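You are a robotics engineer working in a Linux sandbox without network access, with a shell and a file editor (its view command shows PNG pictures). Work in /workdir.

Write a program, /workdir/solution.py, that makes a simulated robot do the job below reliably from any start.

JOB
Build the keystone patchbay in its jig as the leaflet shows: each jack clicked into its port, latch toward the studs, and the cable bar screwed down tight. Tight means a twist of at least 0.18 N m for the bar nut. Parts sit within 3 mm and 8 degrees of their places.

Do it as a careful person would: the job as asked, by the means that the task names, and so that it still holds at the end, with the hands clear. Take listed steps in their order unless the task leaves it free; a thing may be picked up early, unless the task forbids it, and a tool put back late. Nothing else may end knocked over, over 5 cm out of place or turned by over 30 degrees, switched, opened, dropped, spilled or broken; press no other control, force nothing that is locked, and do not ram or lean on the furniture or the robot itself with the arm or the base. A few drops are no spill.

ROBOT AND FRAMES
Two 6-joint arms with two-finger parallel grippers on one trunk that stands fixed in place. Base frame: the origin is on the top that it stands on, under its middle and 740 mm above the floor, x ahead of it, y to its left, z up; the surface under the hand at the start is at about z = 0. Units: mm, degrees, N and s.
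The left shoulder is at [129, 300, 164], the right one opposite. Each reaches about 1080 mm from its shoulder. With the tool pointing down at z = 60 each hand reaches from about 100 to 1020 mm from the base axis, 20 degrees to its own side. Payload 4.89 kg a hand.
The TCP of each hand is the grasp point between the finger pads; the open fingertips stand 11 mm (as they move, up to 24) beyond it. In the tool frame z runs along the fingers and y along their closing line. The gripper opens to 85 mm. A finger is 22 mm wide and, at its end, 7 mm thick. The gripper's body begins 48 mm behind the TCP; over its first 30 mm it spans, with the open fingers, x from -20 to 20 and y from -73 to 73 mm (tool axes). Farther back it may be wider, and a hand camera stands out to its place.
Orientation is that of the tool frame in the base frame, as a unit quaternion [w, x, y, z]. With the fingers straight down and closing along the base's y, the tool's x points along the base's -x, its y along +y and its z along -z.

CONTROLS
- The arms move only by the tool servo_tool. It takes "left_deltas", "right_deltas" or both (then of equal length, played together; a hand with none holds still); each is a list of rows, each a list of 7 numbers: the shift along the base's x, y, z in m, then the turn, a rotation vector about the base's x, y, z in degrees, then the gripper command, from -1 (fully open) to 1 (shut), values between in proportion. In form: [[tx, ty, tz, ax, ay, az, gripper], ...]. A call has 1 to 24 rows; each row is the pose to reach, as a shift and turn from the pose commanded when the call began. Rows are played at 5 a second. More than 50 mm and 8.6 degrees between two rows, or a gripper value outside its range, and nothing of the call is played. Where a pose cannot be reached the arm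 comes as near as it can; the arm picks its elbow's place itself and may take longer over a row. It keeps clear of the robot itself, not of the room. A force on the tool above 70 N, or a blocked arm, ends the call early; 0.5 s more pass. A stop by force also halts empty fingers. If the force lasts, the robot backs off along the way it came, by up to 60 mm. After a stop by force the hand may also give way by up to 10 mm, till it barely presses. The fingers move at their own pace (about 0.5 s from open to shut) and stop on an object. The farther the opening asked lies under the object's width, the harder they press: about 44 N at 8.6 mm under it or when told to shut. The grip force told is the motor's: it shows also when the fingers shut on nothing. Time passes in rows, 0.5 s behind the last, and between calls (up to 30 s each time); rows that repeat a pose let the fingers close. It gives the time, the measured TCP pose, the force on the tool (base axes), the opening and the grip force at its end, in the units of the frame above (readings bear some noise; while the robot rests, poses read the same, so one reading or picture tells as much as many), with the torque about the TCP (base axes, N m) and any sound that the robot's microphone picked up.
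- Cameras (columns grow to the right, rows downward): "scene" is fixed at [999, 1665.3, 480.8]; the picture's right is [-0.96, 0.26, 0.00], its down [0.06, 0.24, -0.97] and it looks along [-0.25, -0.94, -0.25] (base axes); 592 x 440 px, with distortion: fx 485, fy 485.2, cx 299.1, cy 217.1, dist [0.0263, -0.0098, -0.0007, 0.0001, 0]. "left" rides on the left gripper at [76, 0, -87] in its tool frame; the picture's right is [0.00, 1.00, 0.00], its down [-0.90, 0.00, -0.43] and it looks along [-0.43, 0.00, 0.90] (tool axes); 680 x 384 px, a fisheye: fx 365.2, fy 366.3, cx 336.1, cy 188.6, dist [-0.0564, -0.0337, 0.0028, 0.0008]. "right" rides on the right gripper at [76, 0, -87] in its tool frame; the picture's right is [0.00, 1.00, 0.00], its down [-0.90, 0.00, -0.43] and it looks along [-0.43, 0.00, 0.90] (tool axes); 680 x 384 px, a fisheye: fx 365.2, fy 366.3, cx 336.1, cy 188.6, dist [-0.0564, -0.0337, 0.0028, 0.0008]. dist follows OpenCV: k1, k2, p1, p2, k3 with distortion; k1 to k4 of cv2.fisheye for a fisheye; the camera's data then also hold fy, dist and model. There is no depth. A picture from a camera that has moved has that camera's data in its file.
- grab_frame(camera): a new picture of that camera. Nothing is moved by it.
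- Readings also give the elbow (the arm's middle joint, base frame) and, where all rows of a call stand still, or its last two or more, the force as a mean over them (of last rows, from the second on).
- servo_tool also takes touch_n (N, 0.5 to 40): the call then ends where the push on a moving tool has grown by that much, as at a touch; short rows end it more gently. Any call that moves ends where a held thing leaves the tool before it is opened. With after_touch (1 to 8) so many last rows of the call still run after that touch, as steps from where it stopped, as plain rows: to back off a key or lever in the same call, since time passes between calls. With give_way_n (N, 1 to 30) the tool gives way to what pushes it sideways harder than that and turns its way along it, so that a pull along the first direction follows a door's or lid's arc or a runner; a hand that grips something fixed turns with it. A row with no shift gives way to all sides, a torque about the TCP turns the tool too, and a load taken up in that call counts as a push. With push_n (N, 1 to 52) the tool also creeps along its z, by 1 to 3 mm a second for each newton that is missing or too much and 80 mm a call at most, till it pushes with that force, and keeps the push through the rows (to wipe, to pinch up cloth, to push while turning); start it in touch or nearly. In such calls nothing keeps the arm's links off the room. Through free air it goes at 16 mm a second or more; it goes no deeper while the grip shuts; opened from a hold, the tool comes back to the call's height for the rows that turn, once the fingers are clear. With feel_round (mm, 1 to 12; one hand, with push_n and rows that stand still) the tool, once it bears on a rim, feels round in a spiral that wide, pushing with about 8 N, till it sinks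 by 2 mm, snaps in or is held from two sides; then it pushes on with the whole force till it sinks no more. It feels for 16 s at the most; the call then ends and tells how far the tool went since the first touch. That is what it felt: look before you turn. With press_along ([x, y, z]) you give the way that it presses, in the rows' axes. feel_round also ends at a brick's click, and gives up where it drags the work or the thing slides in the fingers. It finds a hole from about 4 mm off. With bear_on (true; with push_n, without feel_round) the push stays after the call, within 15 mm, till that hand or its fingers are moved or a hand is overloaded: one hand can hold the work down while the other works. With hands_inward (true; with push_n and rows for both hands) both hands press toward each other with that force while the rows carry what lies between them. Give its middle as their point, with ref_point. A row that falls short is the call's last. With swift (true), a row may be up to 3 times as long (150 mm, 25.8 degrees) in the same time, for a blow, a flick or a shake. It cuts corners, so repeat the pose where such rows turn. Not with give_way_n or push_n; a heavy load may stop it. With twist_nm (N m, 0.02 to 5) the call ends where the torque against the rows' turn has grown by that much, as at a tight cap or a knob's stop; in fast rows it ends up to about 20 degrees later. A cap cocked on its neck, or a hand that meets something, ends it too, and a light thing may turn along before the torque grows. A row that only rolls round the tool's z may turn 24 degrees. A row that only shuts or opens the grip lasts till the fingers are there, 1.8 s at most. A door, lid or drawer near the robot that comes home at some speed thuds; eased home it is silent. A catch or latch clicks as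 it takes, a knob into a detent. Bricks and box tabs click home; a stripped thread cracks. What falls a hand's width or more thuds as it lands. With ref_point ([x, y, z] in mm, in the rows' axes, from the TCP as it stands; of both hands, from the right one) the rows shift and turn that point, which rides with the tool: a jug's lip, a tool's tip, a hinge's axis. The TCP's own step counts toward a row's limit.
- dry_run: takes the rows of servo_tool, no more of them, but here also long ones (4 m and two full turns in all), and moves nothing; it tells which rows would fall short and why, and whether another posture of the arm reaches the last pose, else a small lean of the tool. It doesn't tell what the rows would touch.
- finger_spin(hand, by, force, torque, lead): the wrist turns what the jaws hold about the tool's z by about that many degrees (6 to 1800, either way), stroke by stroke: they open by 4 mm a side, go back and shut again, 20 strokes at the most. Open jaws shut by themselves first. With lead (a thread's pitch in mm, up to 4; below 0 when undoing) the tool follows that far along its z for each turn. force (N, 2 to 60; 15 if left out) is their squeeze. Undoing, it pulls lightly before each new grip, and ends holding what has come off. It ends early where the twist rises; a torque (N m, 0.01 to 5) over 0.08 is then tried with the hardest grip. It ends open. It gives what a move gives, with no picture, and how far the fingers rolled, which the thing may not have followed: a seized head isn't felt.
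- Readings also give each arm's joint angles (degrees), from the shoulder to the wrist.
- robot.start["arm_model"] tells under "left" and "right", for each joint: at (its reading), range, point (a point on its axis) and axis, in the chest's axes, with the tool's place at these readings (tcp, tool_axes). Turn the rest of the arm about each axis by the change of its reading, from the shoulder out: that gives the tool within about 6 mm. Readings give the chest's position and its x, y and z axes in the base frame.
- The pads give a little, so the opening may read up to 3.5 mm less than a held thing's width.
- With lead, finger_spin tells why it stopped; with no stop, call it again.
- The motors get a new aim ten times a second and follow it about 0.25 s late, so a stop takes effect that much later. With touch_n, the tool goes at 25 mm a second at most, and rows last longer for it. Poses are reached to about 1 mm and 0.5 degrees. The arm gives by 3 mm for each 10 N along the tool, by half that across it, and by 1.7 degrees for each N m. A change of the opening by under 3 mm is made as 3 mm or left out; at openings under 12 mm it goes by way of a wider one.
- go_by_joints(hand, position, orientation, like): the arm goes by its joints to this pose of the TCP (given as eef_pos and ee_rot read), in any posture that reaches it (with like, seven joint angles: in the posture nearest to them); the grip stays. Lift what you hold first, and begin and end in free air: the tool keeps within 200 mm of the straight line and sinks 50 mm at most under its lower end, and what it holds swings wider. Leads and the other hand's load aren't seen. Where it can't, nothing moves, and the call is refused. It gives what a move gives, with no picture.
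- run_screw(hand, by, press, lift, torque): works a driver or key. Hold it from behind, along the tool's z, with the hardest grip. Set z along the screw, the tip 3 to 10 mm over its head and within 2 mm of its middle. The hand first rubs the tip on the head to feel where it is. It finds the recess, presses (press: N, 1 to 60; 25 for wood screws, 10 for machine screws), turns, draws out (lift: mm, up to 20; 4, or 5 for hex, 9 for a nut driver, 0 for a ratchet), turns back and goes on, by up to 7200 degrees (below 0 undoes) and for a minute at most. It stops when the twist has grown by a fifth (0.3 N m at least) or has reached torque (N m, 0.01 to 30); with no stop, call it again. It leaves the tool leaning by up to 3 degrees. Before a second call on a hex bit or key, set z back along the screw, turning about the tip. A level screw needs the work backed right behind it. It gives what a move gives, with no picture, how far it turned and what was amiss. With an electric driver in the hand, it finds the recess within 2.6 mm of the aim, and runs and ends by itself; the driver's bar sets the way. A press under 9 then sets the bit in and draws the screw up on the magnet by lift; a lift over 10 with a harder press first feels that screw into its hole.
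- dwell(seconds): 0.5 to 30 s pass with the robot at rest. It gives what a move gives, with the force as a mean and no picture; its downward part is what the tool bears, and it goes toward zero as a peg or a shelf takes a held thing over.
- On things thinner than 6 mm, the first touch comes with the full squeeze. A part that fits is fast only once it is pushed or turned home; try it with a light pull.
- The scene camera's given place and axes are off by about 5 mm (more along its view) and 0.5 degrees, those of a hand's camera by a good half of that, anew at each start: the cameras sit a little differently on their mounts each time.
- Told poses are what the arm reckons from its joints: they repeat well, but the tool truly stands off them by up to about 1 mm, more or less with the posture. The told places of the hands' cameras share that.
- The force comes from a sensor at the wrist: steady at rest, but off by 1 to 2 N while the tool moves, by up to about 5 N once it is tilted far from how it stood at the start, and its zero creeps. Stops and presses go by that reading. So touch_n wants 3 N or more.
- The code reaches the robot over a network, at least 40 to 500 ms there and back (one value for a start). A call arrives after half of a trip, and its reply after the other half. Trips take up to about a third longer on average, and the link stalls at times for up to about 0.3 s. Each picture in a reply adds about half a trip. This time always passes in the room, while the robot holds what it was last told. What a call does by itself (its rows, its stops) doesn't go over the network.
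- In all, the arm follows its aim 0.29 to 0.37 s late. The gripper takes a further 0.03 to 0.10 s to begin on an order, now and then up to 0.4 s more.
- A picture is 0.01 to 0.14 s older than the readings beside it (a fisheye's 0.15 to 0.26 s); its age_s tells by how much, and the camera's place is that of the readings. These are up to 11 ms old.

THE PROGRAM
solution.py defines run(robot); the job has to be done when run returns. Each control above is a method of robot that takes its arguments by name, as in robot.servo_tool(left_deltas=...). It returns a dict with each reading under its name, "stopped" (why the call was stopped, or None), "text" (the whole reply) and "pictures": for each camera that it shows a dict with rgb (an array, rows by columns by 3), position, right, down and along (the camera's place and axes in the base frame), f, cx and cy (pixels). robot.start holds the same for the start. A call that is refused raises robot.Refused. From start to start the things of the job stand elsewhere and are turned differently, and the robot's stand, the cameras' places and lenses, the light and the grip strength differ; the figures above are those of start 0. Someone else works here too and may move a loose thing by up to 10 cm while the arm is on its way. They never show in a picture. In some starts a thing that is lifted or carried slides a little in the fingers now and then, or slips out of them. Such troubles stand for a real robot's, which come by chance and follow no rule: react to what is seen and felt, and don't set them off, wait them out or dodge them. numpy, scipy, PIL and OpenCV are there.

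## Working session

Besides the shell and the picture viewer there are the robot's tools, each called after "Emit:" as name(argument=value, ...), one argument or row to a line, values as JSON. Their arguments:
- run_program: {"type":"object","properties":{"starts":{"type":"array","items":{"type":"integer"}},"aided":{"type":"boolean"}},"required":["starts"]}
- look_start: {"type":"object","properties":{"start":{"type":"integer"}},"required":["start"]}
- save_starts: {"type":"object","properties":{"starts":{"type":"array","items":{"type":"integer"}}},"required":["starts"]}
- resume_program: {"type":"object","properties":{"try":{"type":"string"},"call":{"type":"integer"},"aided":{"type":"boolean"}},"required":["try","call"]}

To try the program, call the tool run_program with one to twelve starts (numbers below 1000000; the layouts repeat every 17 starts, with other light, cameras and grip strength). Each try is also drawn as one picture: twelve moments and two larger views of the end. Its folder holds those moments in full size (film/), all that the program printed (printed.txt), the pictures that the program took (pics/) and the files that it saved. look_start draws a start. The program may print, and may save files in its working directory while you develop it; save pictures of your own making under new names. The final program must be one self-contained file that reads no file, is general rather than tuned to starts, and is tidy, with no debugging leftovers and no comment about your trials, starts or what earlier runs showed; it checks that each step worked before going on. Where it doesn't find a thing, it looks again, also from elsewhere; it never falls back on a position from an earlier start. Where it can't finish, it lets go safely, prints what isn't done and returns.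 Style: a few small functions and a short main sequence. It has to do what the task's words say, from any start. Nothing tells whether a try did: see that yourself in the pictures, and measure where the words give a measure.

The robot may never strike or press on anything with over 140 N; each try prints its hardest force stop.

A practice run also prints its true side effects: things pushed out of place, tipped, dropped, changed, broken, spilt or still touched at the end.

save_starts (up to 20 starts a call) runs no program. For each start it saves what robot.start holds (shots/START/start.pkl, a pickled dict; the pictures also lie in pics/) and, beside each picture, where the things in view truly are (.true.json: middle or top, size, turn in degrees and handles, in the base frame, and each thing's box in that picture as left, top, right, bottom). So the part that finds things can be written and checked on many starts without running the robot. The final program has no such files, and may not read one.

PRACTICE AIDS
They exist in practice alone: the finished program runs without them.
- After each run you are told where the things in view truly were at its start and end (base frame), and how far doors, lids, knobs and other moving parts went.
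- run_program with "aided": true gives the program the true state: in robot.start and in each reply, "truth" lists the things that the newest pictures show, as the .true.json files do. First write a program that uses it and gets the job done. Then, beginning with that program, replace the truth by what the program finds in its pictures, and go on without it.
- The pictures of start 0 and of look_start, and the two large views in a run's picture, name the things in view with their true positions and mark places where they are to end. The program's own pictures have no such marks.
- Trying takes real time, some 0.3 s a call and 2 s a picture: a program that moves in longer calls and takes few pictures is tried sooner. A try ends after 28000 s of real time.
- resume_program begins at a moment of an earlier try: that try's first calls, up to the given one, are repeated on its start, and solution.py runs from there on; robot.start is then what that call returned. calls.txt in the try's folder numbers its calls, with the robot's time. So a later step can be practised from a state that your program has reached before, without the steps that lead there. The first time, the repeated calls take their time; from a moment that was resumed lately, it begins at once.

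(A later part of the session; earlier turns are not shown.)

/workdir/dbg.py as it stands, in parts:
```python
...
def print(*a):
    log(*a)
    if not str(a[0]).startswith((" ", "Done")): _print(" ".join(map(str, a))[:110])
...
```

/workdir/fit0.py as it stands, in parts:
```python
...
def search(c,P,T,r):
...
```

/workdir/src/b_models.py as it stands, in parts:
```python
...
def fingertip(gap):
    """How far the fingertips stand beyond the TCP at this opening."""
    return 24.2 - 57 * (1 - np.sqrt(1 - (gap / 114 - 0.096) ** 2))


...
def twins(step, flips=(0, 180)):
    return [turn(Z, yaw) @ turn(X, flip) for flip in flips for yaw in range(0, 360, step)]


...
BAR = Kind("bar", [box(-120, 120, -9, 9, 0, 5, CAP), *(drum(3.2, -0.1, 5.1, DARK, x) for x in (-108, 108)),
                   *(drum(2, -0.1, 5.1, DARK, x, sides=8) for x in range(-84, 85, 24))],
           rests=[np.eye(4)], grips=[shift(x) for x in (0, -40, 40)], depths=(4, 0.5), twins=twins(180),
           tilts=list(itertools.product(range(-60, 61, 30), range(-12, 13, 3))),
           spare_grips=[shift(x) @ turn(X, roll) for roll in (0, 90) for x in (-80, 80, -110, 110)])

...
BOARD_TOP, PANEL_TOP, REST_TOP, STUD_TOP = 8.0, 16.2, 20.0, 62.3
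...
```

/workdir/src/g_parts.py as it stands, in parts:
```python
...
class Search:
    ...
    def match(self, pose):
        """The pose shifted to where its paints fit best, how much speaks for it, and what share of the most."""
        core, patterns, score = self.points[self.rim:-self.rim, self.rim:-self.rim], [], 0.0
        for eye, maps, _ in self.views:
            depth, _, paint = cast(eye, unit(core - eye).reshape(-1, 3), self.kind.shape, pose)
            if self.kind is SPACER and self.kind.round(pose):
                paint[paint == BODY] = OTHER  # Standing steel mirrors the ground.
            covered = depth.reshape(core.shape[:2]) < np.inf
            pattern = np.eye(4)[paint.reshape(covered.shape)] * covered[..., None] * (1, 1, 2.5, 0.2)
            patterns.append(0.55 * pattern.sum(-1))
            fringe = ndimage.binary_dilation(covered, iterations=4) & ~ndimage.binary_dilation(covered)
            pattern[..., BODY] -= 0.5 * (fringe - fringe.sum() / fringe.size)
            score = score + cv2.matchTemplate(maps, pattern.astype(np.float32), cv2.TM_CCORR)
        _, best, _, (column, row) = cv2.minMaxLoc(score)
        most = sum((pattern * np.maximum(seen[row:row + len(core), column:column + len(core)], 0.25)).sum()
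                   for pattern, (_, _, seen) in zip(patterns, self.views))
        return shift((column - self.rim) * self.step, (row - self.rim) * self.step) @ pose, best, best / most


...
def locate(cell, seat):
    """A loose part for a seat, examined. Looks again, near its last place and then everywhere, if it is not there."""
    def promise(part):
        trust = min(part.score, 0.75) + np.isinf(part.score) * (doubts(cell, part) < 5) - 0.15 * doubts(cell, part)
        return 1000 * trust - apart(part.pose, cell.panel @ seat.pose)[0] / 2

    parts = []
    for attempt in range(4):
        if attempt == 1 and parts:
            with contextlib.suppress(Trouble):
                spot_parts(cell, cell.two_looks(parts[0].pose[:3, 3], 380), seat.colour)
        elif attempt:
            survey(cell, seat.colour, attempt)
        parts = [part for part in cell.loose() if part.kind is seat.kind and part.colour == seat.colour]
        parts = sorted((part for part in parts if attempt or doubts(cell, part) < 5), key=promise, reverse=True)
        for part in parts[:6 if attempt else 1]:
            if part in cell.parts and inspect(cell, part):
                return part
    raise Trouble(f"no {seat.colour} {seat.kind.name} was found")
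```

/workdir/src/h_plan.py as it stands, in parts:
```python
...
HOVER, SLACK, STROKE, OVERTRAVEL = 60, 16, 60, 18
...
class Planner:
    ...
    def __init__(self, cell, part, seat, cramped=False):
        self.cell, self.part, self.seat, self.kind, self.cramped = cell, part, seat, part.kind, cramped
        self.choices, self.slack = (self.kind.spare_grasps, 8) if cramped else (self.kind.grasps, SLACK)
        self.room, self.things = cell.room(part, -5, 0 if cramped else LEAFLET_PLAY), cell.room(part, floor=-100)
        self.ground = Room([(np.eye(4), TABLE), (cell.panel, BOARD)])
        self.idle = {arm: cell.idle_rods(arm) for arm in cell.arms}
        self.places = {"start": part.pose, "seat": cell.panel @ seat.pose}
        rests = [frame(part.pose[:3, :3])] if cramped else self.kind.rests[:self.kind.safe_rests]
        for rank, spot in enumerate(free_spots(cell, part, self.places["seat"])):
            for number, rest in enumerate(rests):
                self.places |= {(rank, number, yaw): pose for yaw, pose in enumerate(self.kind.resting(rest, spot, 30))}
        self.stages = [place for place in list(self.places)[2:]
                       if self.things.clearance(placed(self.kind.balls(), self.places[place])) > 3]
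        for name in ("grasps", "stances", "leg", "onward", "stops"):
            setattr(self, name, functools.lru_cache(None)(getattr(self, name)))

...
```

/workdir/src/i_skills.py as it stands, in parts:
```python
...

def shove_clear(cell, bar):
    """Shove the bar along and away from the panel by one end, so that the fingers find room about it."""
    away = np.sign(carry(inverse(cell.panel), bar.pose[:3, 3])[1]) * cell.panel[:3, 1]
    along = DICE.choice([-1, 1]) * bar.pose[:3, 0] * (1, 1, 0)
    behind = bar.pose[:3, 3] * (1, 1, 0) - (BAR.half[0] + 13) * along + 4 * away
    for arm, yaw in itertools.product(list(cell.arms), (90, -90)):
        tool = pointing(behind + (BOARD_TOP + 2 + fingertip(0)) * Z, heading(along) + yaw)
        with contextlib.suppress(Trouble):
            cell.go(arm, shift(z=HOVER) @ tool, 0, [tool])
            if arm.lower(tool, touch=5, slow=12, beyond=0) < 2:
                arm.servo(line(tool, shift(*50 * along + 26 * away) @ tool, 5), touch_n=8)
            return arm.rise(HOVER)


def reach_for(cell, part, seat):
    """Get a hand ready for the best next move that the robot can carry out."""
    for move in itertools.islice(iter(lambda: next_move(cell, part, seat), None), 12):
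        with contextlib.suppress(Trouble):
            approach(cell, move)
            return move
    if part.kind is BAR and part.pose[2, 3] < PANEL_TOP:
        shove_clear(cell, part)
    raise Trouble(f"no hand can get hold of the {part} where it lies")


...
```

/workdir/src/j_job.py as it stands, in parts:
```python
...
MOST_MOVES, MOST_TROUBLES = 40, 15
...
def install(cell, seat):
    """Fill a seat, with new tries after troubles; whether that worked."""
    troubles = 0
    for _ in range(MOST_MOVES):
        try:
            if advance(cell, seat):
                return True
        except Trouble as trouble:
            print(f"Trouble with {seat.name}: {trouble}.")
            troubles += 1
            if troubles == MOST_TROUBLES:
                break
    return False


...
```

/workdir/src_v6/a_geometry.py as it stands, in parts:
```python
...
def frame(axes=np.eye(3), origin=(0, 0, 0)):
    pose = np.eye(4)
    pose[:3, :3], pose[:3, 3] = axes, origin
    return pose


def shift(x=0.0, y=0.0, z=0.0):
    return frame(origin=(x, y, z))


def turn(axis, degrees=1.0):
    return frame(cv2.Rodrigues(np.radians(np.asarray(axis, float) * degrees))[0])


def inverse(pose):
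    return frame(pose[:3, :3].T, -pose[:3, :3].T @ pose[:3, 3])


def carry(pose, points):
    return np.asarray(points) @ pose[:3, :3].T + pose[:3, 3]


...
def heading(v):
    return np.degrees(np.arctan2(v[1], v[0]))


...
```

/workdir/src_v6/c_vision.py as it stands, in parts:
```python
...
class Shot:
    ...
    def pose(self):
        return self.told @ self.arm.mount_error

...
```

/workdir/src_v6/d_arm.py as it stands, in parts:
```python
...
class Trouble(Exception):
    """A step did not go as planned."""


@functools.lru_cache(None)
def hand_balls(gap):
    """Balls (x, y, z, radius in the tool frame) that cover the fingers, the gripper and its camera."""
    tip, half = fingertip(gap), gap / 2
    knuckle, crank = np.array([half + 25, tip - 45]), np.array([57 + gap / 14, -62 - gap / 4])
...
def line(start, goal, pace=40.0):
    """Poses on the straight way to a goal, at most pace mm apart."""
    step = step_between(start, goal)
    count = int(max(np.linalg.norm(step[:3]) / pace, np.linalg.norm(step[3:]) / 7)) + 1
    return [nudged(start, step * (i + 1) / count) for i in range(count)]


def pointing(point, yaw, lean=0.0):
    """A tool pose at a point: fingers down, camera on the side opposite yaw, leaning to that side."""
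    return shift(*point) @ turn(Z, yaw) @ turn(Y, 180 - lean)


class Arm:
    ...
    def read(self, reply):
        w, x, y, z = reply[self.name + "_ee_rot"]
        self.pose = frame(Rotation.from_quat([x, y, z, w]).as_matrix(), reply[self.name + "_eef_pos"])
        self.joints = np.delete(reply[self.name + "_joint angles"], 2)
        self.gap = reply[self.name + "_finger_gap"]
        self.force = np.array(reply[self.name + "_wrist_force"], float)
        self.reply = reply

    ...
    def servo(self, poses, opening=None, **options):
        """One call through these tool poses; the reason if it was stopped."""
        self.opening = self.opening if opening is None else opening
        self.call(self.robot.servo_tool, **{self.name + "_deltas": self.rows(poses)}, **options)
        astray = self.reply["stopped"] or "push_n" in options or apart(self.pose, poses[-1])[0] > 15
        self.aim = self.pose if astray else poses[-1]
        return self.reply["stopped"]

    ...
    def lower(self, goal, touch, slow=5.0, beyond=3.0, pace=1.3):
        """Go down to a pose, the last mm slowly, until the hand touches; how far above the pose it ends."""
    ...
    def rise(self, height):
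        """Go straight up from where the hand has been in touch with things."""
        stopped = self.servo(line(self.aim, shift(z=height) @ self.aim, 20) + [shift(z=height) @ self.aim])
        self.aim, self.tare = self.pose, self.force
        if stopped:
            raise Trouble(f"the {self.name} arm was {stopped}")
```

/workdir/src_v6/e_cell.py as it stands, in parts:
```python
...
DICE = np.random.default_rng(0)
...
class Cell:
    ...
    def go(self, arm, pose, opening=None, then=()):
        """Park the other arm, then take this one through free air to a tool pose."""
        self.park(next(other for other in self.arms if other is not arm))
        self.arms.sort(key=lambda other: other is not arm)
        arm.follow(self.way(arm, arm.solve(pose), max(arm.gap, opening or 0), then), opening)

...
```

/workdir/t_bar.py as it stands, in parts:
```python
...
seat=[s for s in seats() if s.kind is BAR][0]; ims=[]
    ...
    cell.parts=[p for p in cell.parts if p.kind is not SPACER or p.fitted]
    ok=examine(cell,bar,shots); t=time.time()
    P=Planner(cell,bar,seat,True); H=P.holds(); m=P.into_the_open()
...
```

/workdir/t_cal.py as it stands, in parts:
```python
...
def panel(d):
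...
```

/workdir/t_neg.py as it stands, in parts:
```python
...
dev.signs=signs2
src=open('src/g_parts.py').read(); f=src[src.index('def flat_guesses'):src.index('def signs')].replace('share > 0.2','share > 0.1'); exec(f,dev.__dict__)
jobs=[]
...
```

View /workdir/v/map.png

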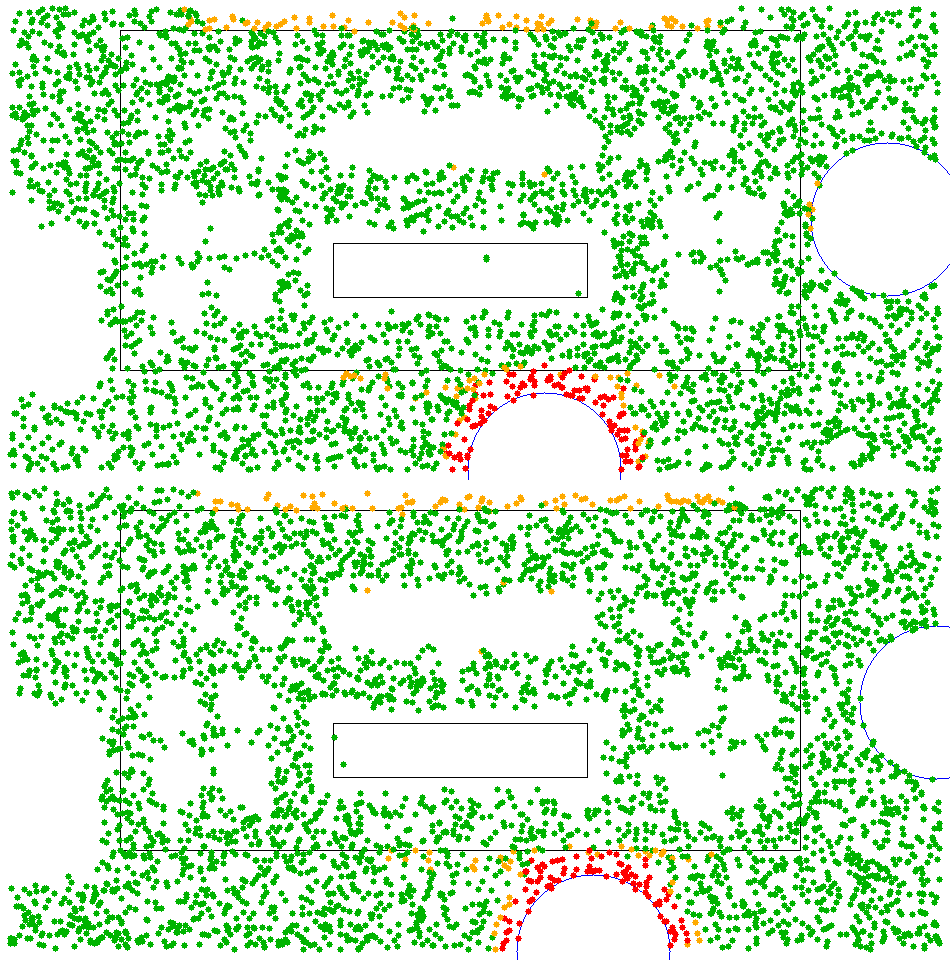

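```bash
cd /workdir; tail -22 runs/050_start87/log.txt | cut -c1-190; grep -h "cable bar middle" runs/04[379]_*/*.txt 2>/dev/null | head -2; ls runs/049_start84; grep -n "panel \[" runs/050_start86/log.txt | tail -5; awk '$1>=785' runs/050_start86/log.txt | grep "examine white\|touch_n" | cut -c1-130 | head -30
```

```text
 947   2182  Trouble INJECTED at [  4.  46. 112.]
 949   2185  LOCATE the cable bar on the spacers
 955   2192  examine white True [ 1.4 52.3 10.6] flat | cable bar true-est [-0.1 -0.2  0.4] tilt 0 est 0
 955   2192  MOVE white right [ 1.4 52.3 10.6] -> [45.  72.  10.6] lean 15 15 width 18.0 CRAMPED
 960   2232  seen_at [-0.2 -0.  -0.   0.  -0.  -0.1] | cable bar true-est [ 0.1 -0.2  0.4] tilt 0 est 180
 962   2238    servo_ {'touch_n': 6} z 36.2 F [-0.3, -1.3, 4.3] Tz 0.0 gap 26.4 
 968   2248    servo_ {'touch_n': 4} z 35.7 F [-0.2, 0.0, 1.7] Tz -0.02 gap 17.9 touch
 970   2251  LOCATE the cable bar on the spacers
 976   2258  examine white True [45.8 72.  10.6] flat | cable bar true-est [0.5 0.5 0.4] tilt 0 est 0
 976   2258  MOVE white right [45.8 72.  10.6] -> seat lean 0 0 width 18.0 
 980   2293  seen_at [-0.   0.6 -0.   0.  -0.   0.1] | cable bar true-est [ 0.5 -0.1  0.4] tilt 0 est 180
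 982   2300    servo_ {'touch_n': 6} z 31.6 F [0.4, 0.2, 1.3] Tz -0.02 gap 34.1 
 984   2302  held gap 17.9 | cable bar true-est [ 0.4 -0.3  2.3] tilt 0 est 180
 984   2302  seen_at [-0.1  0.2 -0.   0.   0.   0.4] | cable bar true-est [ 0.5 -0.4  0.4] tilt 0 est 180
 988   2306  held gap 17.9 | cable bar true-est [ 0.8 -0.5 -0.9] tilt 1 est 180
 988   2306  seen_at [ 0.1  0.   0.  -0.  -0.   0.1] | cable bar true-est [ 0.7 -0.5 -0.9] tilt 1 est 180
 988   2306  panel [ 1.5 -1.  -0.   0.  -0.  -0.3] [297.8 376.4]
 991   2312    servo_ {'touch_n': 7} z 79.3 F [1.0, 0.3, 1.4] Tz -0.07 gap 17.9 
 992   2314    servo_ {'touch_n': 10} z 77.5 F [0.7, -0.2, 2.5] Tz -0.06 gap 17.9 touch
 995   2318  panel [ 0.3 -0.2 -0.   0.  -0.   0.7] [298.1 376.1]
 995   2318  Done: the cable bar on the spacers.
 999   2335  Not done: the nut on stud 1, the nut on stud 2.
calls.txt
film
film.png
pics
printed.txt
solution.py
174: 503    908  panel [ 0.2  0.   0.  -0.  -0.  -0.2] [298.7 377. ]
187: 532    959  panel [ 1.1 -1.1 -0.   0.  -0.  -1. ] [299.9 375.9]
190: 539    971  panel [ 0.3  0.1  0.  -0.  -0.   0. ] [300.2 376. ]
207: 581   1044  panel [-2.9  2.   0.  -0.   0.   0.9] [297.3 378. ]
212: 590   1061  panel [ 0.  -0.2  0.  -0.   0.  -0. ] [297.3 377.8]
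 785   1680  examine white True [  4.2 -36.3  12.9] LEANING | cable bar true-est [-0.3  0.   2.1] tilt 31 est 30
 802   1737    servo_ {'touch_n': 5} z 33.8 F [-1.4, -0.2, 1.0] Tz -0.01 gap 0.0 
 803   1738    servo_ {'touch_n': 8} z 34.1 F [-1.2, 0.5, 0.7] Tz -0.01 gap 0.0 touch
 810   1746  examine white True [  0.8 -38.3  13.2] LEANING | cable bar true-est [-0.2 -0.8  1.8] tilt 30 est 28
 817   1799    servo_ {'touch_n': 5} z 39.0 F [-0.6, -0.3, 0.0] Tz 0.01 gap 0.0 touch
 825   1811  examine white True [  1.3 -37.6  13.7] LEANING | cable bar true-est [-0.4  0.1  1.3] tilt 30 est 29
 828   1849    servo_ {'touch_n': 5} z 38.9 F [-0.2, -0.5, 0.5] Tz 0.02 gap 0.0 touch
 836   1862  examine white True [  1.5 -37.4  13.4] LEANING | cable bar true-est [-0.4  0.3  1.6] tilt 30 est 29
 839   1900    servo_ {'touch_n': 5} z 38.8 F [-0.6, -0.1, 0.1] Tz 0.01 gap 0.0 touch
 847   1912  examine white True [  1.2 -37.8  14.1] LEANING | cable bar true-est [-0.3 -0.2  0.9] tilt 30 est 30
 850   1950    servo_ {'touch_n': 5} z 38.8 F [-0.2, -0.1, 0.0] Tz 0.01 gap 0.0 touch
 858   1963  examine white True [  1.3 -37.1  10.6] flat | cable bar true-est [-0.7  0.4  0.4] tilt 0 est 0
 861   2001    servo_ {'touch_n': 5} z 39.0 F [-0.8, -0.7, -0.3] Tz 0.03 gap 0.0 touch
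 869   2013  examine white True [  1.6 -37.1  10.6] flat | cable bar true-est [-0.5  0.6  0.4] tilt 0 est 0
 887   2071    servo_ {'touch_n': 5} z 34.0 F [-1.6, -0.3, 0.9] Tz 0.01 gap 0.0 
 888   2073    servo_ {'touch_n': 8} z 33.7 F [-1.5, 0.0, 0.1] Tz -0.01 gap 0.0 touch
 895   2081  examine white True [ -1.  -38.6  10.6] flat | cable bar true-est [-0.2 -0.3  0.4] tilt 0 est 0
 898   2121    servo_ {'touch_n': 5} z 33.8 F [-1.9, 0.6, 0.5] Tz 0.0 gap 0.0 
 899   2122    servo_ {'touch_n': 8} z 33.1 F [-2.3, -0.6, -0.9] Tz 0.0 gap 0.0 touch
 906   2131  examine white True [ -1.6 -38.8  10.6] flat | cable bar true-est [0.5 0.1 0.4] tilt 0 est 0
 909   2171    servo_ {'touch_n': 5} z 34.1 F [-1.8, 0.5, 0.4] Tz 0.02 gap 0.0 
 910   2172    servo_ {'touch_n': 8} z 33.0 F [-2.4, -0.1, -0.5] Tz -0.01 gap 0.0 touch
```

```bash
cd /workdir; python3 - <<'EOF'
p='src/i_skills.py'; s=open(p).read()
old=s[s.index('def shove_clear('):s.index('def reach_for(')]
new='''def shove_clear(cell, bar):
    """Shove the bar along the panel, outside the jig's corners, so that an end of it comes to lie in the open."""
    along = DICE.choice([-1, 1]) * bar.pose[:3, 0] * (1, 1, 0)
    behind = bar.pose[:3, 3] * (1, 1, 0) - (BAR.half[0] + 13) * along
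    aside = carry(inverse(cell.panel), behind)[1]
    away = np.sign(aside) * cell.panel[:3, 1]
    behind += max(48 - abs(aside), 2) * away + (BOARD_TOP + 2 + fingertip(0)) * Z
    for arm, yaw in itertools.product(list(cell.arms), (90, -90)):
        tool = pointing(behind, heading(along) + yaw)
        with contextlib.suppress(Trouble):
            cell.go(arm, shift(z=HOVER) @ tool, 0, [tool])
            if arm.lower(tool, touch=5, slow=12, beyond=0) < 2:
                arm.servo(line(tool, shift(*60 * along + 5 * away) @ tool, 5), touch_n=5)
            return arm.rise(HOVER)


'''
s=s.replace(old,new); open(p,'w').write(s)
p='src/b_models.py'; s=open(p).read()
s=s.replace('''           rests=[np.eye(4)], grips=[shift(x) for x in (0, -40, 40)], depths=(4, 0.5), twins=twins(180),
           tilts=list(itertools.product(range(-60, 61, 30), range(-12, 13, 3))),
''','''           rests=[np.eye(4), turn(X, 90)], grips=[shift(x) for x in (0, -40, 40)], depths=(4, 0.5), twins=twins(180),
           tilts=list(itertools.product(range(-60, 91, 30), range(-12, 13, 3))),
''')
open(p,'w').write(s)
p='src/h_plan.py'; s=open(p).read()
s=s.replace('''        rests = [frame(part.pose[:3, :3])] if cramped else self.kind.rests[:self.kind.safe_rests]
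''','''        topple = turn(X, 30 * (self.kind is BAR and abs(part.pose[2, 2]) < 0.4))  # A bar on edge is to fall flat.
        rests = [frame(part.pose[:3, :3]) @ topple] if cramped else self.kind.rests[:self.kind.safe_rests]
''')
open(p,'w').write(s)
p='src/g_parts.py'; s=open(p).read()
s=s.replace('raise Trouble(f"no {seat.colour} {seat.kind.name} was found")','raise Missing(f"no {seat.colour} {seat.kind.name} was found")')
s=s.replace("best, best / most","best, best / (most + 1e-6)")
open(p,'w').write(s)
p='src/d_arm.py'; s=open(p).read()
s=s.replace('''    """A step did not go as planned."""

''','''    """A step did not go as planned."""


class Missing(Trouble):
    """A part was not found, though it was looked for everywhere."""

''')
open(p,'w').write(s)
p='src/j_job.py'; s=open(p).read()
s=s.replace("            troubles += 1\n            if troubles == MOST_TROUBLES:","            troubles += 5 if isinstance(trouble, Missing) else 1\n            if troubles >= MOST_TROUBLES:")
open(p,'w').write(s)
EOF
sed -i "s/^CASES=.*/CASES=[('050_start90',700),('050_start86',683),('050_start91',661),('050_start86',596),('050_start88',676),('050_start86',619)]/" t_bar.py
sed -i "s/ok=examine(cell,bar,shots); t=time.time()/t=time.time(); ok=examine(cell,bar,shots); print('   truth',[(local(cell,x['centre']),x['tilt']) for x in shots[-1].v['truth'] if x['name']=='cable bar'],'est tilt',round(np.degrees(np.arccos(bar.pose[2,2]))),bar.flat,round(time.time()-t),'s'); t=time.time()/" t_bar.py
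(OMP_NUM_THREADS=1 timeout 500 python3 t_bar.py 0 > o0.txt 2>&1 & OMP_NUM_THREADS=1 timeout 500 python3 t_bar.py 1 > o1.txt 2>&1; wait); cat o0.txt o1.txt | grep -v "^     "
```

```text
   truth [(array([ 5.89, 25.51, 36.  ]), 98)] est tilt 96 False 46 s
050_start90 700 True [ 4.42 26.34 36.1 ] yaw 169 holds 200 4 s
  move left [-7.22 28.9  37.5 ] -> [-45.01  72.    34.93]
   truth [(array([  1.41, -36.95,  14.99]), 147)] est tilt 90 True 46 s
050_start91 661 True [  1.53 -35.42  25.19] yaw -180 holds 64 3 s
  move left [-108.47  -35.96   25.27] -> [-45.   -66.    17.04]
   truth [(array([ 9.76, 48.73, 10.99]), 0)] est tilt 3 False 44 s
050_start88 676 True [10.78 48.94  9.4 ] yaw 180 holds 0 0 s
   truth [(array([ 13.64, -33.15,  16.  ]), 38)] est tilt 37 False 41 s
050_start86 683 True [ 13.42 -32.5   14.75] yaw 178 holds 0 0 s
   truth [(array([  2.41, 132.54,  22.99]), 0)] est tilt 0 True 32 s
050_start86 596 True [  2.78 131.16  18.79] yaw 180 holds 1204 5 s
  move right [  2.78 131.16  18.89] -> [ 0.  72.  10.6]
   truth [(array([-9.67, 48.59, 11.  ]), 180)] est tilt 28 False 44 s
050_start86 619 True [-9.88 47.42  9.67] yaw -179 holds 0 0 s
```

```bash
cd /workdir; for f in runs/04[3478]_*/log.txt runs/050_*/log.txt; do awk '/LOCATE the cable bar/{f=1} f&&/examine white/{print; exit}' $f; done | sed 's/.*examine white//; s/|.*//' | awk '{print $(NF-1), $NF}' | sort | uniq -c; grep -h "examine.*True" runs/048_*/log.txt runs/050_*/log.txt | grep "flat" | python3 -c "
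import sys,re,numpy as np
n=0
for l in sys.stdin:
    m=re.search(r'true-est \[(.*?)\]',l)
    if m:
        e=np.array(m.group(1).split(),float); n+=1
        if abs(e[2])>2 and np.abs(e).max()<12: print(l.rstrip()[:150])
print(n)"
```

```text
      2 18.8] flat
      1 21.3] LEANING
     40 22.6] flat
1045   2012  examine white True [-7.6 41.  10.6] flat | cable bar true-est [ 0.9 -0.8  3.4] tilt 2 est 0
1066   2069  examine white True [-7.9 41.4 10.6] flat | cable bar true-est [ 0.4 -0.7  3.4] tilt 2 est 0
1506   3045  examine yellow True [  45.7 -116.1   10.7] flat | bar nut true-est [-0.9  0.8 -2.7] tilt 180 est 48
1569   3166  examine yellow True [  46.1 -116.5   10.7] flat | bar nut true-est [-0.3  0.8 -2.7] tilt 180 est 48
1632   3288  examine yellow True [  46.  -116.1   10.7] flat | bar nut true-est [-0.7  1.  -2.7] tilt 180 est 48
1695   3410  examine yellow True [  46.  -117.    10.7] flat | bar nut true-est [ 0.   0.4 -2.7] tilt 180 est 48
1758   3529  examine yellow True [  46.  -116.2   10.7] flat | bar nut true-est [-0.6  1.  -2.7] tilt 180 est 48
 596   1069  examine white True [  2.8 131.2  18.8] flat | cable bar true-est [ 1.2 -0.7  4.2] tilt 0 est 0
707
```

```bash
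cd /workdir; ls; wc -l src/*; cat build.sh; diff -r src src_v6 | head -400
```

```text
__pycache__
bench_jack.py
bench_nut.py
build.sh
cal.pkl
cal0.pkl
cam.py
cols.pkl
crop1.py
dbg.py
dev.py
drift0.pkl
drift1.pkl
drops.py
ex1.py
ex10.py
ex11.py
ex12.py
ex2.py
ex3.py
ex4.py
ex5.py
ex6.py
ex7.py
ex8.py
ex9.py
ex_common.py
ex_head.py
ex_nut0.py
ex_par.py
ex_probe.py
ex_probe2.py
ex_tilt.py
fit0.pkl
fit0.py
g1.py
g2.py
inj.py
inj_bar.py
kin0.py
lab.pkl
lay.pkl
lay.py
layouts.txt
lg.sh
ll.sh
mkbench.py
mkbench2.py
mkresume.py
mont.py
n1.py
n2.py
neg0.pkl
neg1.pkl
o0.txt
o1.py
o1.txt
pics
r1.py
r2.py
r3.py
r4.py
r5.py
r6.py
r7.py
r8.py
res.py
res0.pkl
res0_old.pkl
res1.pkl
res1_old.pkl
runs
s1.py
s2.py
s3.py
s4.py
s5.py
s6.py
shots
solution.py
src
src_v1
src_v2
src_v3
src_v4
src_v5
src_v6
st1.py
start0
t1.py
t10.py
t2.py
t3.py
t4.py
t5.py
t50.txt
t51.txt
t5s.py
t5s_old.txt
t6.py
t7.py
t8.py
t9.py
t_bar.py
t_bar2.py
t_cal.py
t_col.py
t_drift.py
t_drift2.py
t_dry.py
t_find.py
t_fk.py
t_gone.py
t_h.py
t_jack.py
t_kin.py
t_leaf.py
t_line.py
t_map.py
t_neg.py
t_plan.py
t_prof.py
t_slips.py
t_spot.py
t_v.py
t_w.py
t_when.py
tg0.txt
tg1.txt
tl0.pkl
tl0.txt
tl1.pkl
tl1.txt
tp0.txt
tp0n.txt
tp1.txt
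tp1n.txt
ts0.txt
ts1.txt
v
   98 src/a_geometry.py
  119 src/b_models.py
  168 src/c_vision.py
  255 src/d_arm.py
  163 src/e_cell.py
   96 src/f_panel.py
  303 src/g_parts.py
  189 src/h_plan.py
  233 src/i_skills.py
   90 src/j_job.py
 1714 total
#!/bin/bash
# usage: build.sh [experiment file]  - concatenates the sources (and an experiment) into solution.py
cd /workdir; cat src/*.py $@ > solution.py; python3 -m py_compile solution.py
diff -r src/b_models.py src_v6/b_models.py
26c26
<                  tilts=ANY_WAY, spare_grips=()):
---
>                  tilts=ANY_WAY, corner_grips=()):
32,34c32,33
<         depths = [depth for depth in (3.5, 0, -3) if depth > -self.half.min()]
<         self.spare_grasps = self.grasps_about([*grips, turn(X, 90)], depths, (0, -7, 7, -12, 12))
<         self.spare_grasps += [(grasp, cost + 15) for grasp, cost in self.grasps_about(spare_grips, depths[:2], [0])]
---
>         self.spare_grasps = self.grasps_about([*grips, turn(X, 90)], (3.5, 0, -3), (0, -7, 7, -12, 12))
>         self.spare_grasps += [(grasp, cost + 15) for grasp, cost in self.grasps_about(corner_grips, (3.5, 0), [0])]
88,89c87,88
<     safe_rests=3, spare_grips=[turn(axis, angle) @ grip for angle in (40, -40)
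<                                for axis, grip in ((X, np.eye(4)), (Y, turn(Z, 90)), (Z, np.eye(4)))])
---
>     safe_rests=3, corner_grips=[turn(axis, angle) @ grip for angle in (40, -40)
>                                 for axis, grip in ((X, np.eye(4)), (Y, turn(Z, 90)), (Z, np.eye(4)))])
98,100c97,98
<            rests=[np.eye(4), turn(X, 90)], grips=[shift(x) for x in (0, -40, 40)], depths=(4, 0.5), twins=twins(180),
<            tilts=list(itertools.product(range(-60, 91, 30), range(-12, 13, 3))),
<            spare_grips=[shift(x) @ turn(X, roll) for roll in (0, 90) for x in (-80, 80, -110, 110)])
---
>            rests=[np.eye(4)], grips=[shift(x) for x in (0, -40, 40)], depths=(4, 0.5), twins=twins(180),
>            tilts=list(itertools.product(range(-60, 61, 30), range(-12, 13, 3))))
diff -r src/d_arm.py src_v6/d_arm.py
9,12d8
< class Missing(Trouble):
<     """A part was not found, though it was looked for everywhere."""
< 
< 
diff -r src/e_cell.py src_v6/e_cell.py
8c8
< CLUTTER_TOP, LEAFLET_PLAY = 45.0, 25.0
---
> CLUTTER_TOP = 45.0
11c11
< LEAFLET = shift(0, 265) @ turn(X, -35), ((-255, 0, 0), (255, 150, 335))
---
> LEAFLET = shift(0, 240) @ turn(X, -35), ((-255, 0, 0), (255, 150, 335))
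55c55
<     def room(self, without=None, floor=CLUTTER_TOP, leaflet_margin=LEAFLET_PLAY):
---
>     def room(self, without=None, floor=CLUTTER_TOP):
59,60c59
<             boxes += [(shift(z=min(floor, 0)) @ self.panel, BOARD),
<                       (self.panel @ shift(y=-leaflet_margin) @ LEAFLET[0], LEAFLET[1])]
---
>             boxes += [(shift(z=min(floor, 0)) @ self.panel, BOARD), (self.panel @ LEAFLET[0], LEAFLET[1])]
diff -r src/g_parts.py src_v6/g_parts.py
11c11
< COLOUR_WEIGHT, LEANING_GAIN, MOST_LEFT = 4.0, 300.0, 0.7
---
> COLOUR_WEIGHT, LEANING_GAIN, LEAST_SHARE, MOST_LEFT = 4.0, 300.0, 0.35, 0.7
54c54
<     return (x > -520) & ((y < 265) | (np.abs(x) > 265)) & (np.min(feet, axis=0) > 75)
---
>     return (x > -520) & ((y < 255) | (np.abs(x) > 265)) & (np.min(feet, axis=0) > 75)
178c178
<         return shift((column - self.rim) * self.step, (row - self.rim) * self.step) @ pose, best, best / (most + 1e-6)
---
>         return shift((column - self.rim) * self.step, (row - self.rim) * self.step) @ pose, best, best / most
219c219
<     return [pose for pose, _, share in sorted(guesses, key=lambda guess: -guess[1]) if share > 0.1][:8]
---
>     return [pose for pose, _, share in sorted(guesses, key=lambda guess: -guess[1]) if share > 0.2][:8]
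227c227
<     return there.match(pose)[2] > (0.22 if part.colour in GREYS else 0.35), with_it < MOST_LEFT * without
---
>     return there.match(pose)[2] > LEAST_SHARE, with_it < MOST_LEFT * without
303c303
<     raise Missing(f"no {seat.colour} {seat.kind.name} was found")
---
>     raise Trouble(f"no {seat.colour} {seat.kind.name} was found")
diff -r src/h_plan.py src_v6/h_plan.py
50c50
<         self.room, self.things = cell.room(part, -5, 0 if cramped else LEAFLET_PLAY), cell.room(part, floor=-100)
---
>         self.room, self.things = cell.room(part, floor=-5), cell.room(part, floor=-100)
54,55c54
<         topple = turn(X, 30 * (self.kind is BAR and abs(part.pose[2, 2]) < 0.4))  # A bar on edge is to fall flat.
<         rests = [frame(part.pose[:3, :3]) @ topple] if cramped else self.kind.rests[:self.kind.safe_rests]
---
>         rests = [frame(part.pose[:3, :3])] if cramped else self.kind.rests[:self.kind.safe_rests]
78c77
<             if lean > 62 or skew > (50 if self.cramped else 35) or place == "seat" and not square:
---
>             if lean > 62 or skew > 35 or place == "seat" and not square:
89c88
<         margins, tightest = EASY, TIGHTEST + (0, 2 * (self.kind is BAR))
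---
>         margins = EASY
93c92
<             if (margins < tightest).any():
---
>             if (margins < TIGHTEST).any():
diff -r src/i_skills.py src_v6/i_skills.py
26,35c26,31
< def track_panel(cell, shot, kind, pose):
<     """Note where a shot shows the panel with its fitted parts, past a part at this pose; how it has moved."""
<     back, fitted = inverse(cell.panel), [part for part in cell.parts if part.fitted]
<     shape = sum((moved(part.kind.shape, back @ part.pose) for part in fitted), PANEL)
<     for scale in (0.35, 0.7, 1.6):
<         patches = panel_patches(cell, shot, scale, [(kind.shape, pose)])
<         cell.panel, _ = refine(shape, cell.panel, patches, holding(PANEL_PLAY))
<     for part in fitted:
<         part.pose = cell.panel @ back @ part.pose
<     return cell.panel @ back
---
> def seen_panel(cell, shot, kind, pose):
>     """How the panel with its fitted parts stands off its usual place, as seen past a part at this pose."""
>     fitted = [moved(part.kind.shape, inverse(cell.panel) @ part.pose) for part in cell.parts if part.fitted]
>     patches = panel_patches(cell, shot, 1.6, [(kind.shape, pose)])
>     panel, _ = refine(sum(fitted, PANEL), cell.panel, patches, holding(PANEL_PLAY))
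>     return panel @ inverse(cell.panel)
50c46,47
<     """Shove the bar along the panel, outside the jig's corners, so that an end of it comes to lie in the open."""
---
>     """Shove one end of the bar aslant, away from the panel, so that a finger fits in between."""
>     away = np.sign(carry(inverse(cell.panel), bar.pose[:3, 3])[1]) * cell.panel[:3, 1]
52,55c49
<     behind = bar.pose[:3, 3] * (1, 1, 0) - (BAR.half[0] + 13) * along
<     aside = carry(inverse(cell.panel), behind)[1]
<     away = np.sign(aside) * cell.panel[:3, 1]
<     behind += max(48 - abs(aside), 2) * away + (BOARD_TOP + 2 + fingertip(0)) * Z
---
>     behind = bar.pose[:3, 3] * (1, 1, 0) - (BAR.half[0] + 13) * along + 4 * away
57c51
<         tool = pointing(behind, heading(along) + yaw)
---
>         tool = pointing(behind + (BOARD_TOP + 2 + fingertip(0)) * Z, heading(along) + yaw)
61c55
<                 arm.servo(line(tool, shift(*60 * along + 5 * away) @ tool, 5), touch_n=5)
---
>                 arm.servo(line(tool, shift(*50 * along + 26 * away) @ tool, 5), touch_n=8)
139c133
<     place = track_panel(cell, shot, seat.kind, arm.held()) @ place
---
>     place = seen_panel(cell, shot, seat.kind, arm.held()) @ place
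224c218
< def check_seated(cell, arm, part, seat):
---
> def check_seated(cell, arm, part, place):
226,230c220,223
<     shot = cell.shoot(arm)
<     track_panel(cell, shot, part.kind, cell.panel @ seat.pose)
<     part.pose = cell.panel @ seat.pose
<     patches = part_patches(cell, part, part.pose, [shot], 2)
<     seen, _ = min((refine(part.kind.shape, shift(z=height) @ part.pose, patches, holding(UP_AND_DOWN))
---
>     shot, part.pose = cell.shoot(arm), place
>     expected = seen_panel(cell, shot, part.kind, place) @ place
>     patches = part_patches(cell, part, expected, [shot], 2)
>     seen, _ = min((refine(part.kind.shape, shift(z=height) @ expected, patches, holding(UP_AND_DOWN))
232c225
<     if seen[2, 3] - part.pose[2, 3] > 3.5 and all(signs(cell, part, seen, [shot])):
---
>     if seen[2, 3] - expected[2, 3] > 3.5 and all(signs(cell, part, seen, [shot])):
diff -r src/j_job.py src_v6/j_job.py
5,7d4
< MOST_MOVES, MOST_TROUBLES = 40, 15
< 
< 
27,28c24,25
<         check_seated(cell, move.arm, move.part, seat)
<     move.part.pose, move.part.fitted, move.part.examined = cell.panel @ seat.pose, True, True
---
>         check_seated(cell, move.arm, move.part, move.end)
>     move.part.pose, move.part.fitted, move.part.examined = move.end, True, True
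62c59
<     for _ in range(MOST_MOVES):
---
>     for _ in range(30):
68,69c65,66
<             troubles += 5 if isinstance(trouble, Missing) else 1
<             if troubles >= MOST_TROUBLES:
---
>             troubles += 1
>             if troubles > 9:
```

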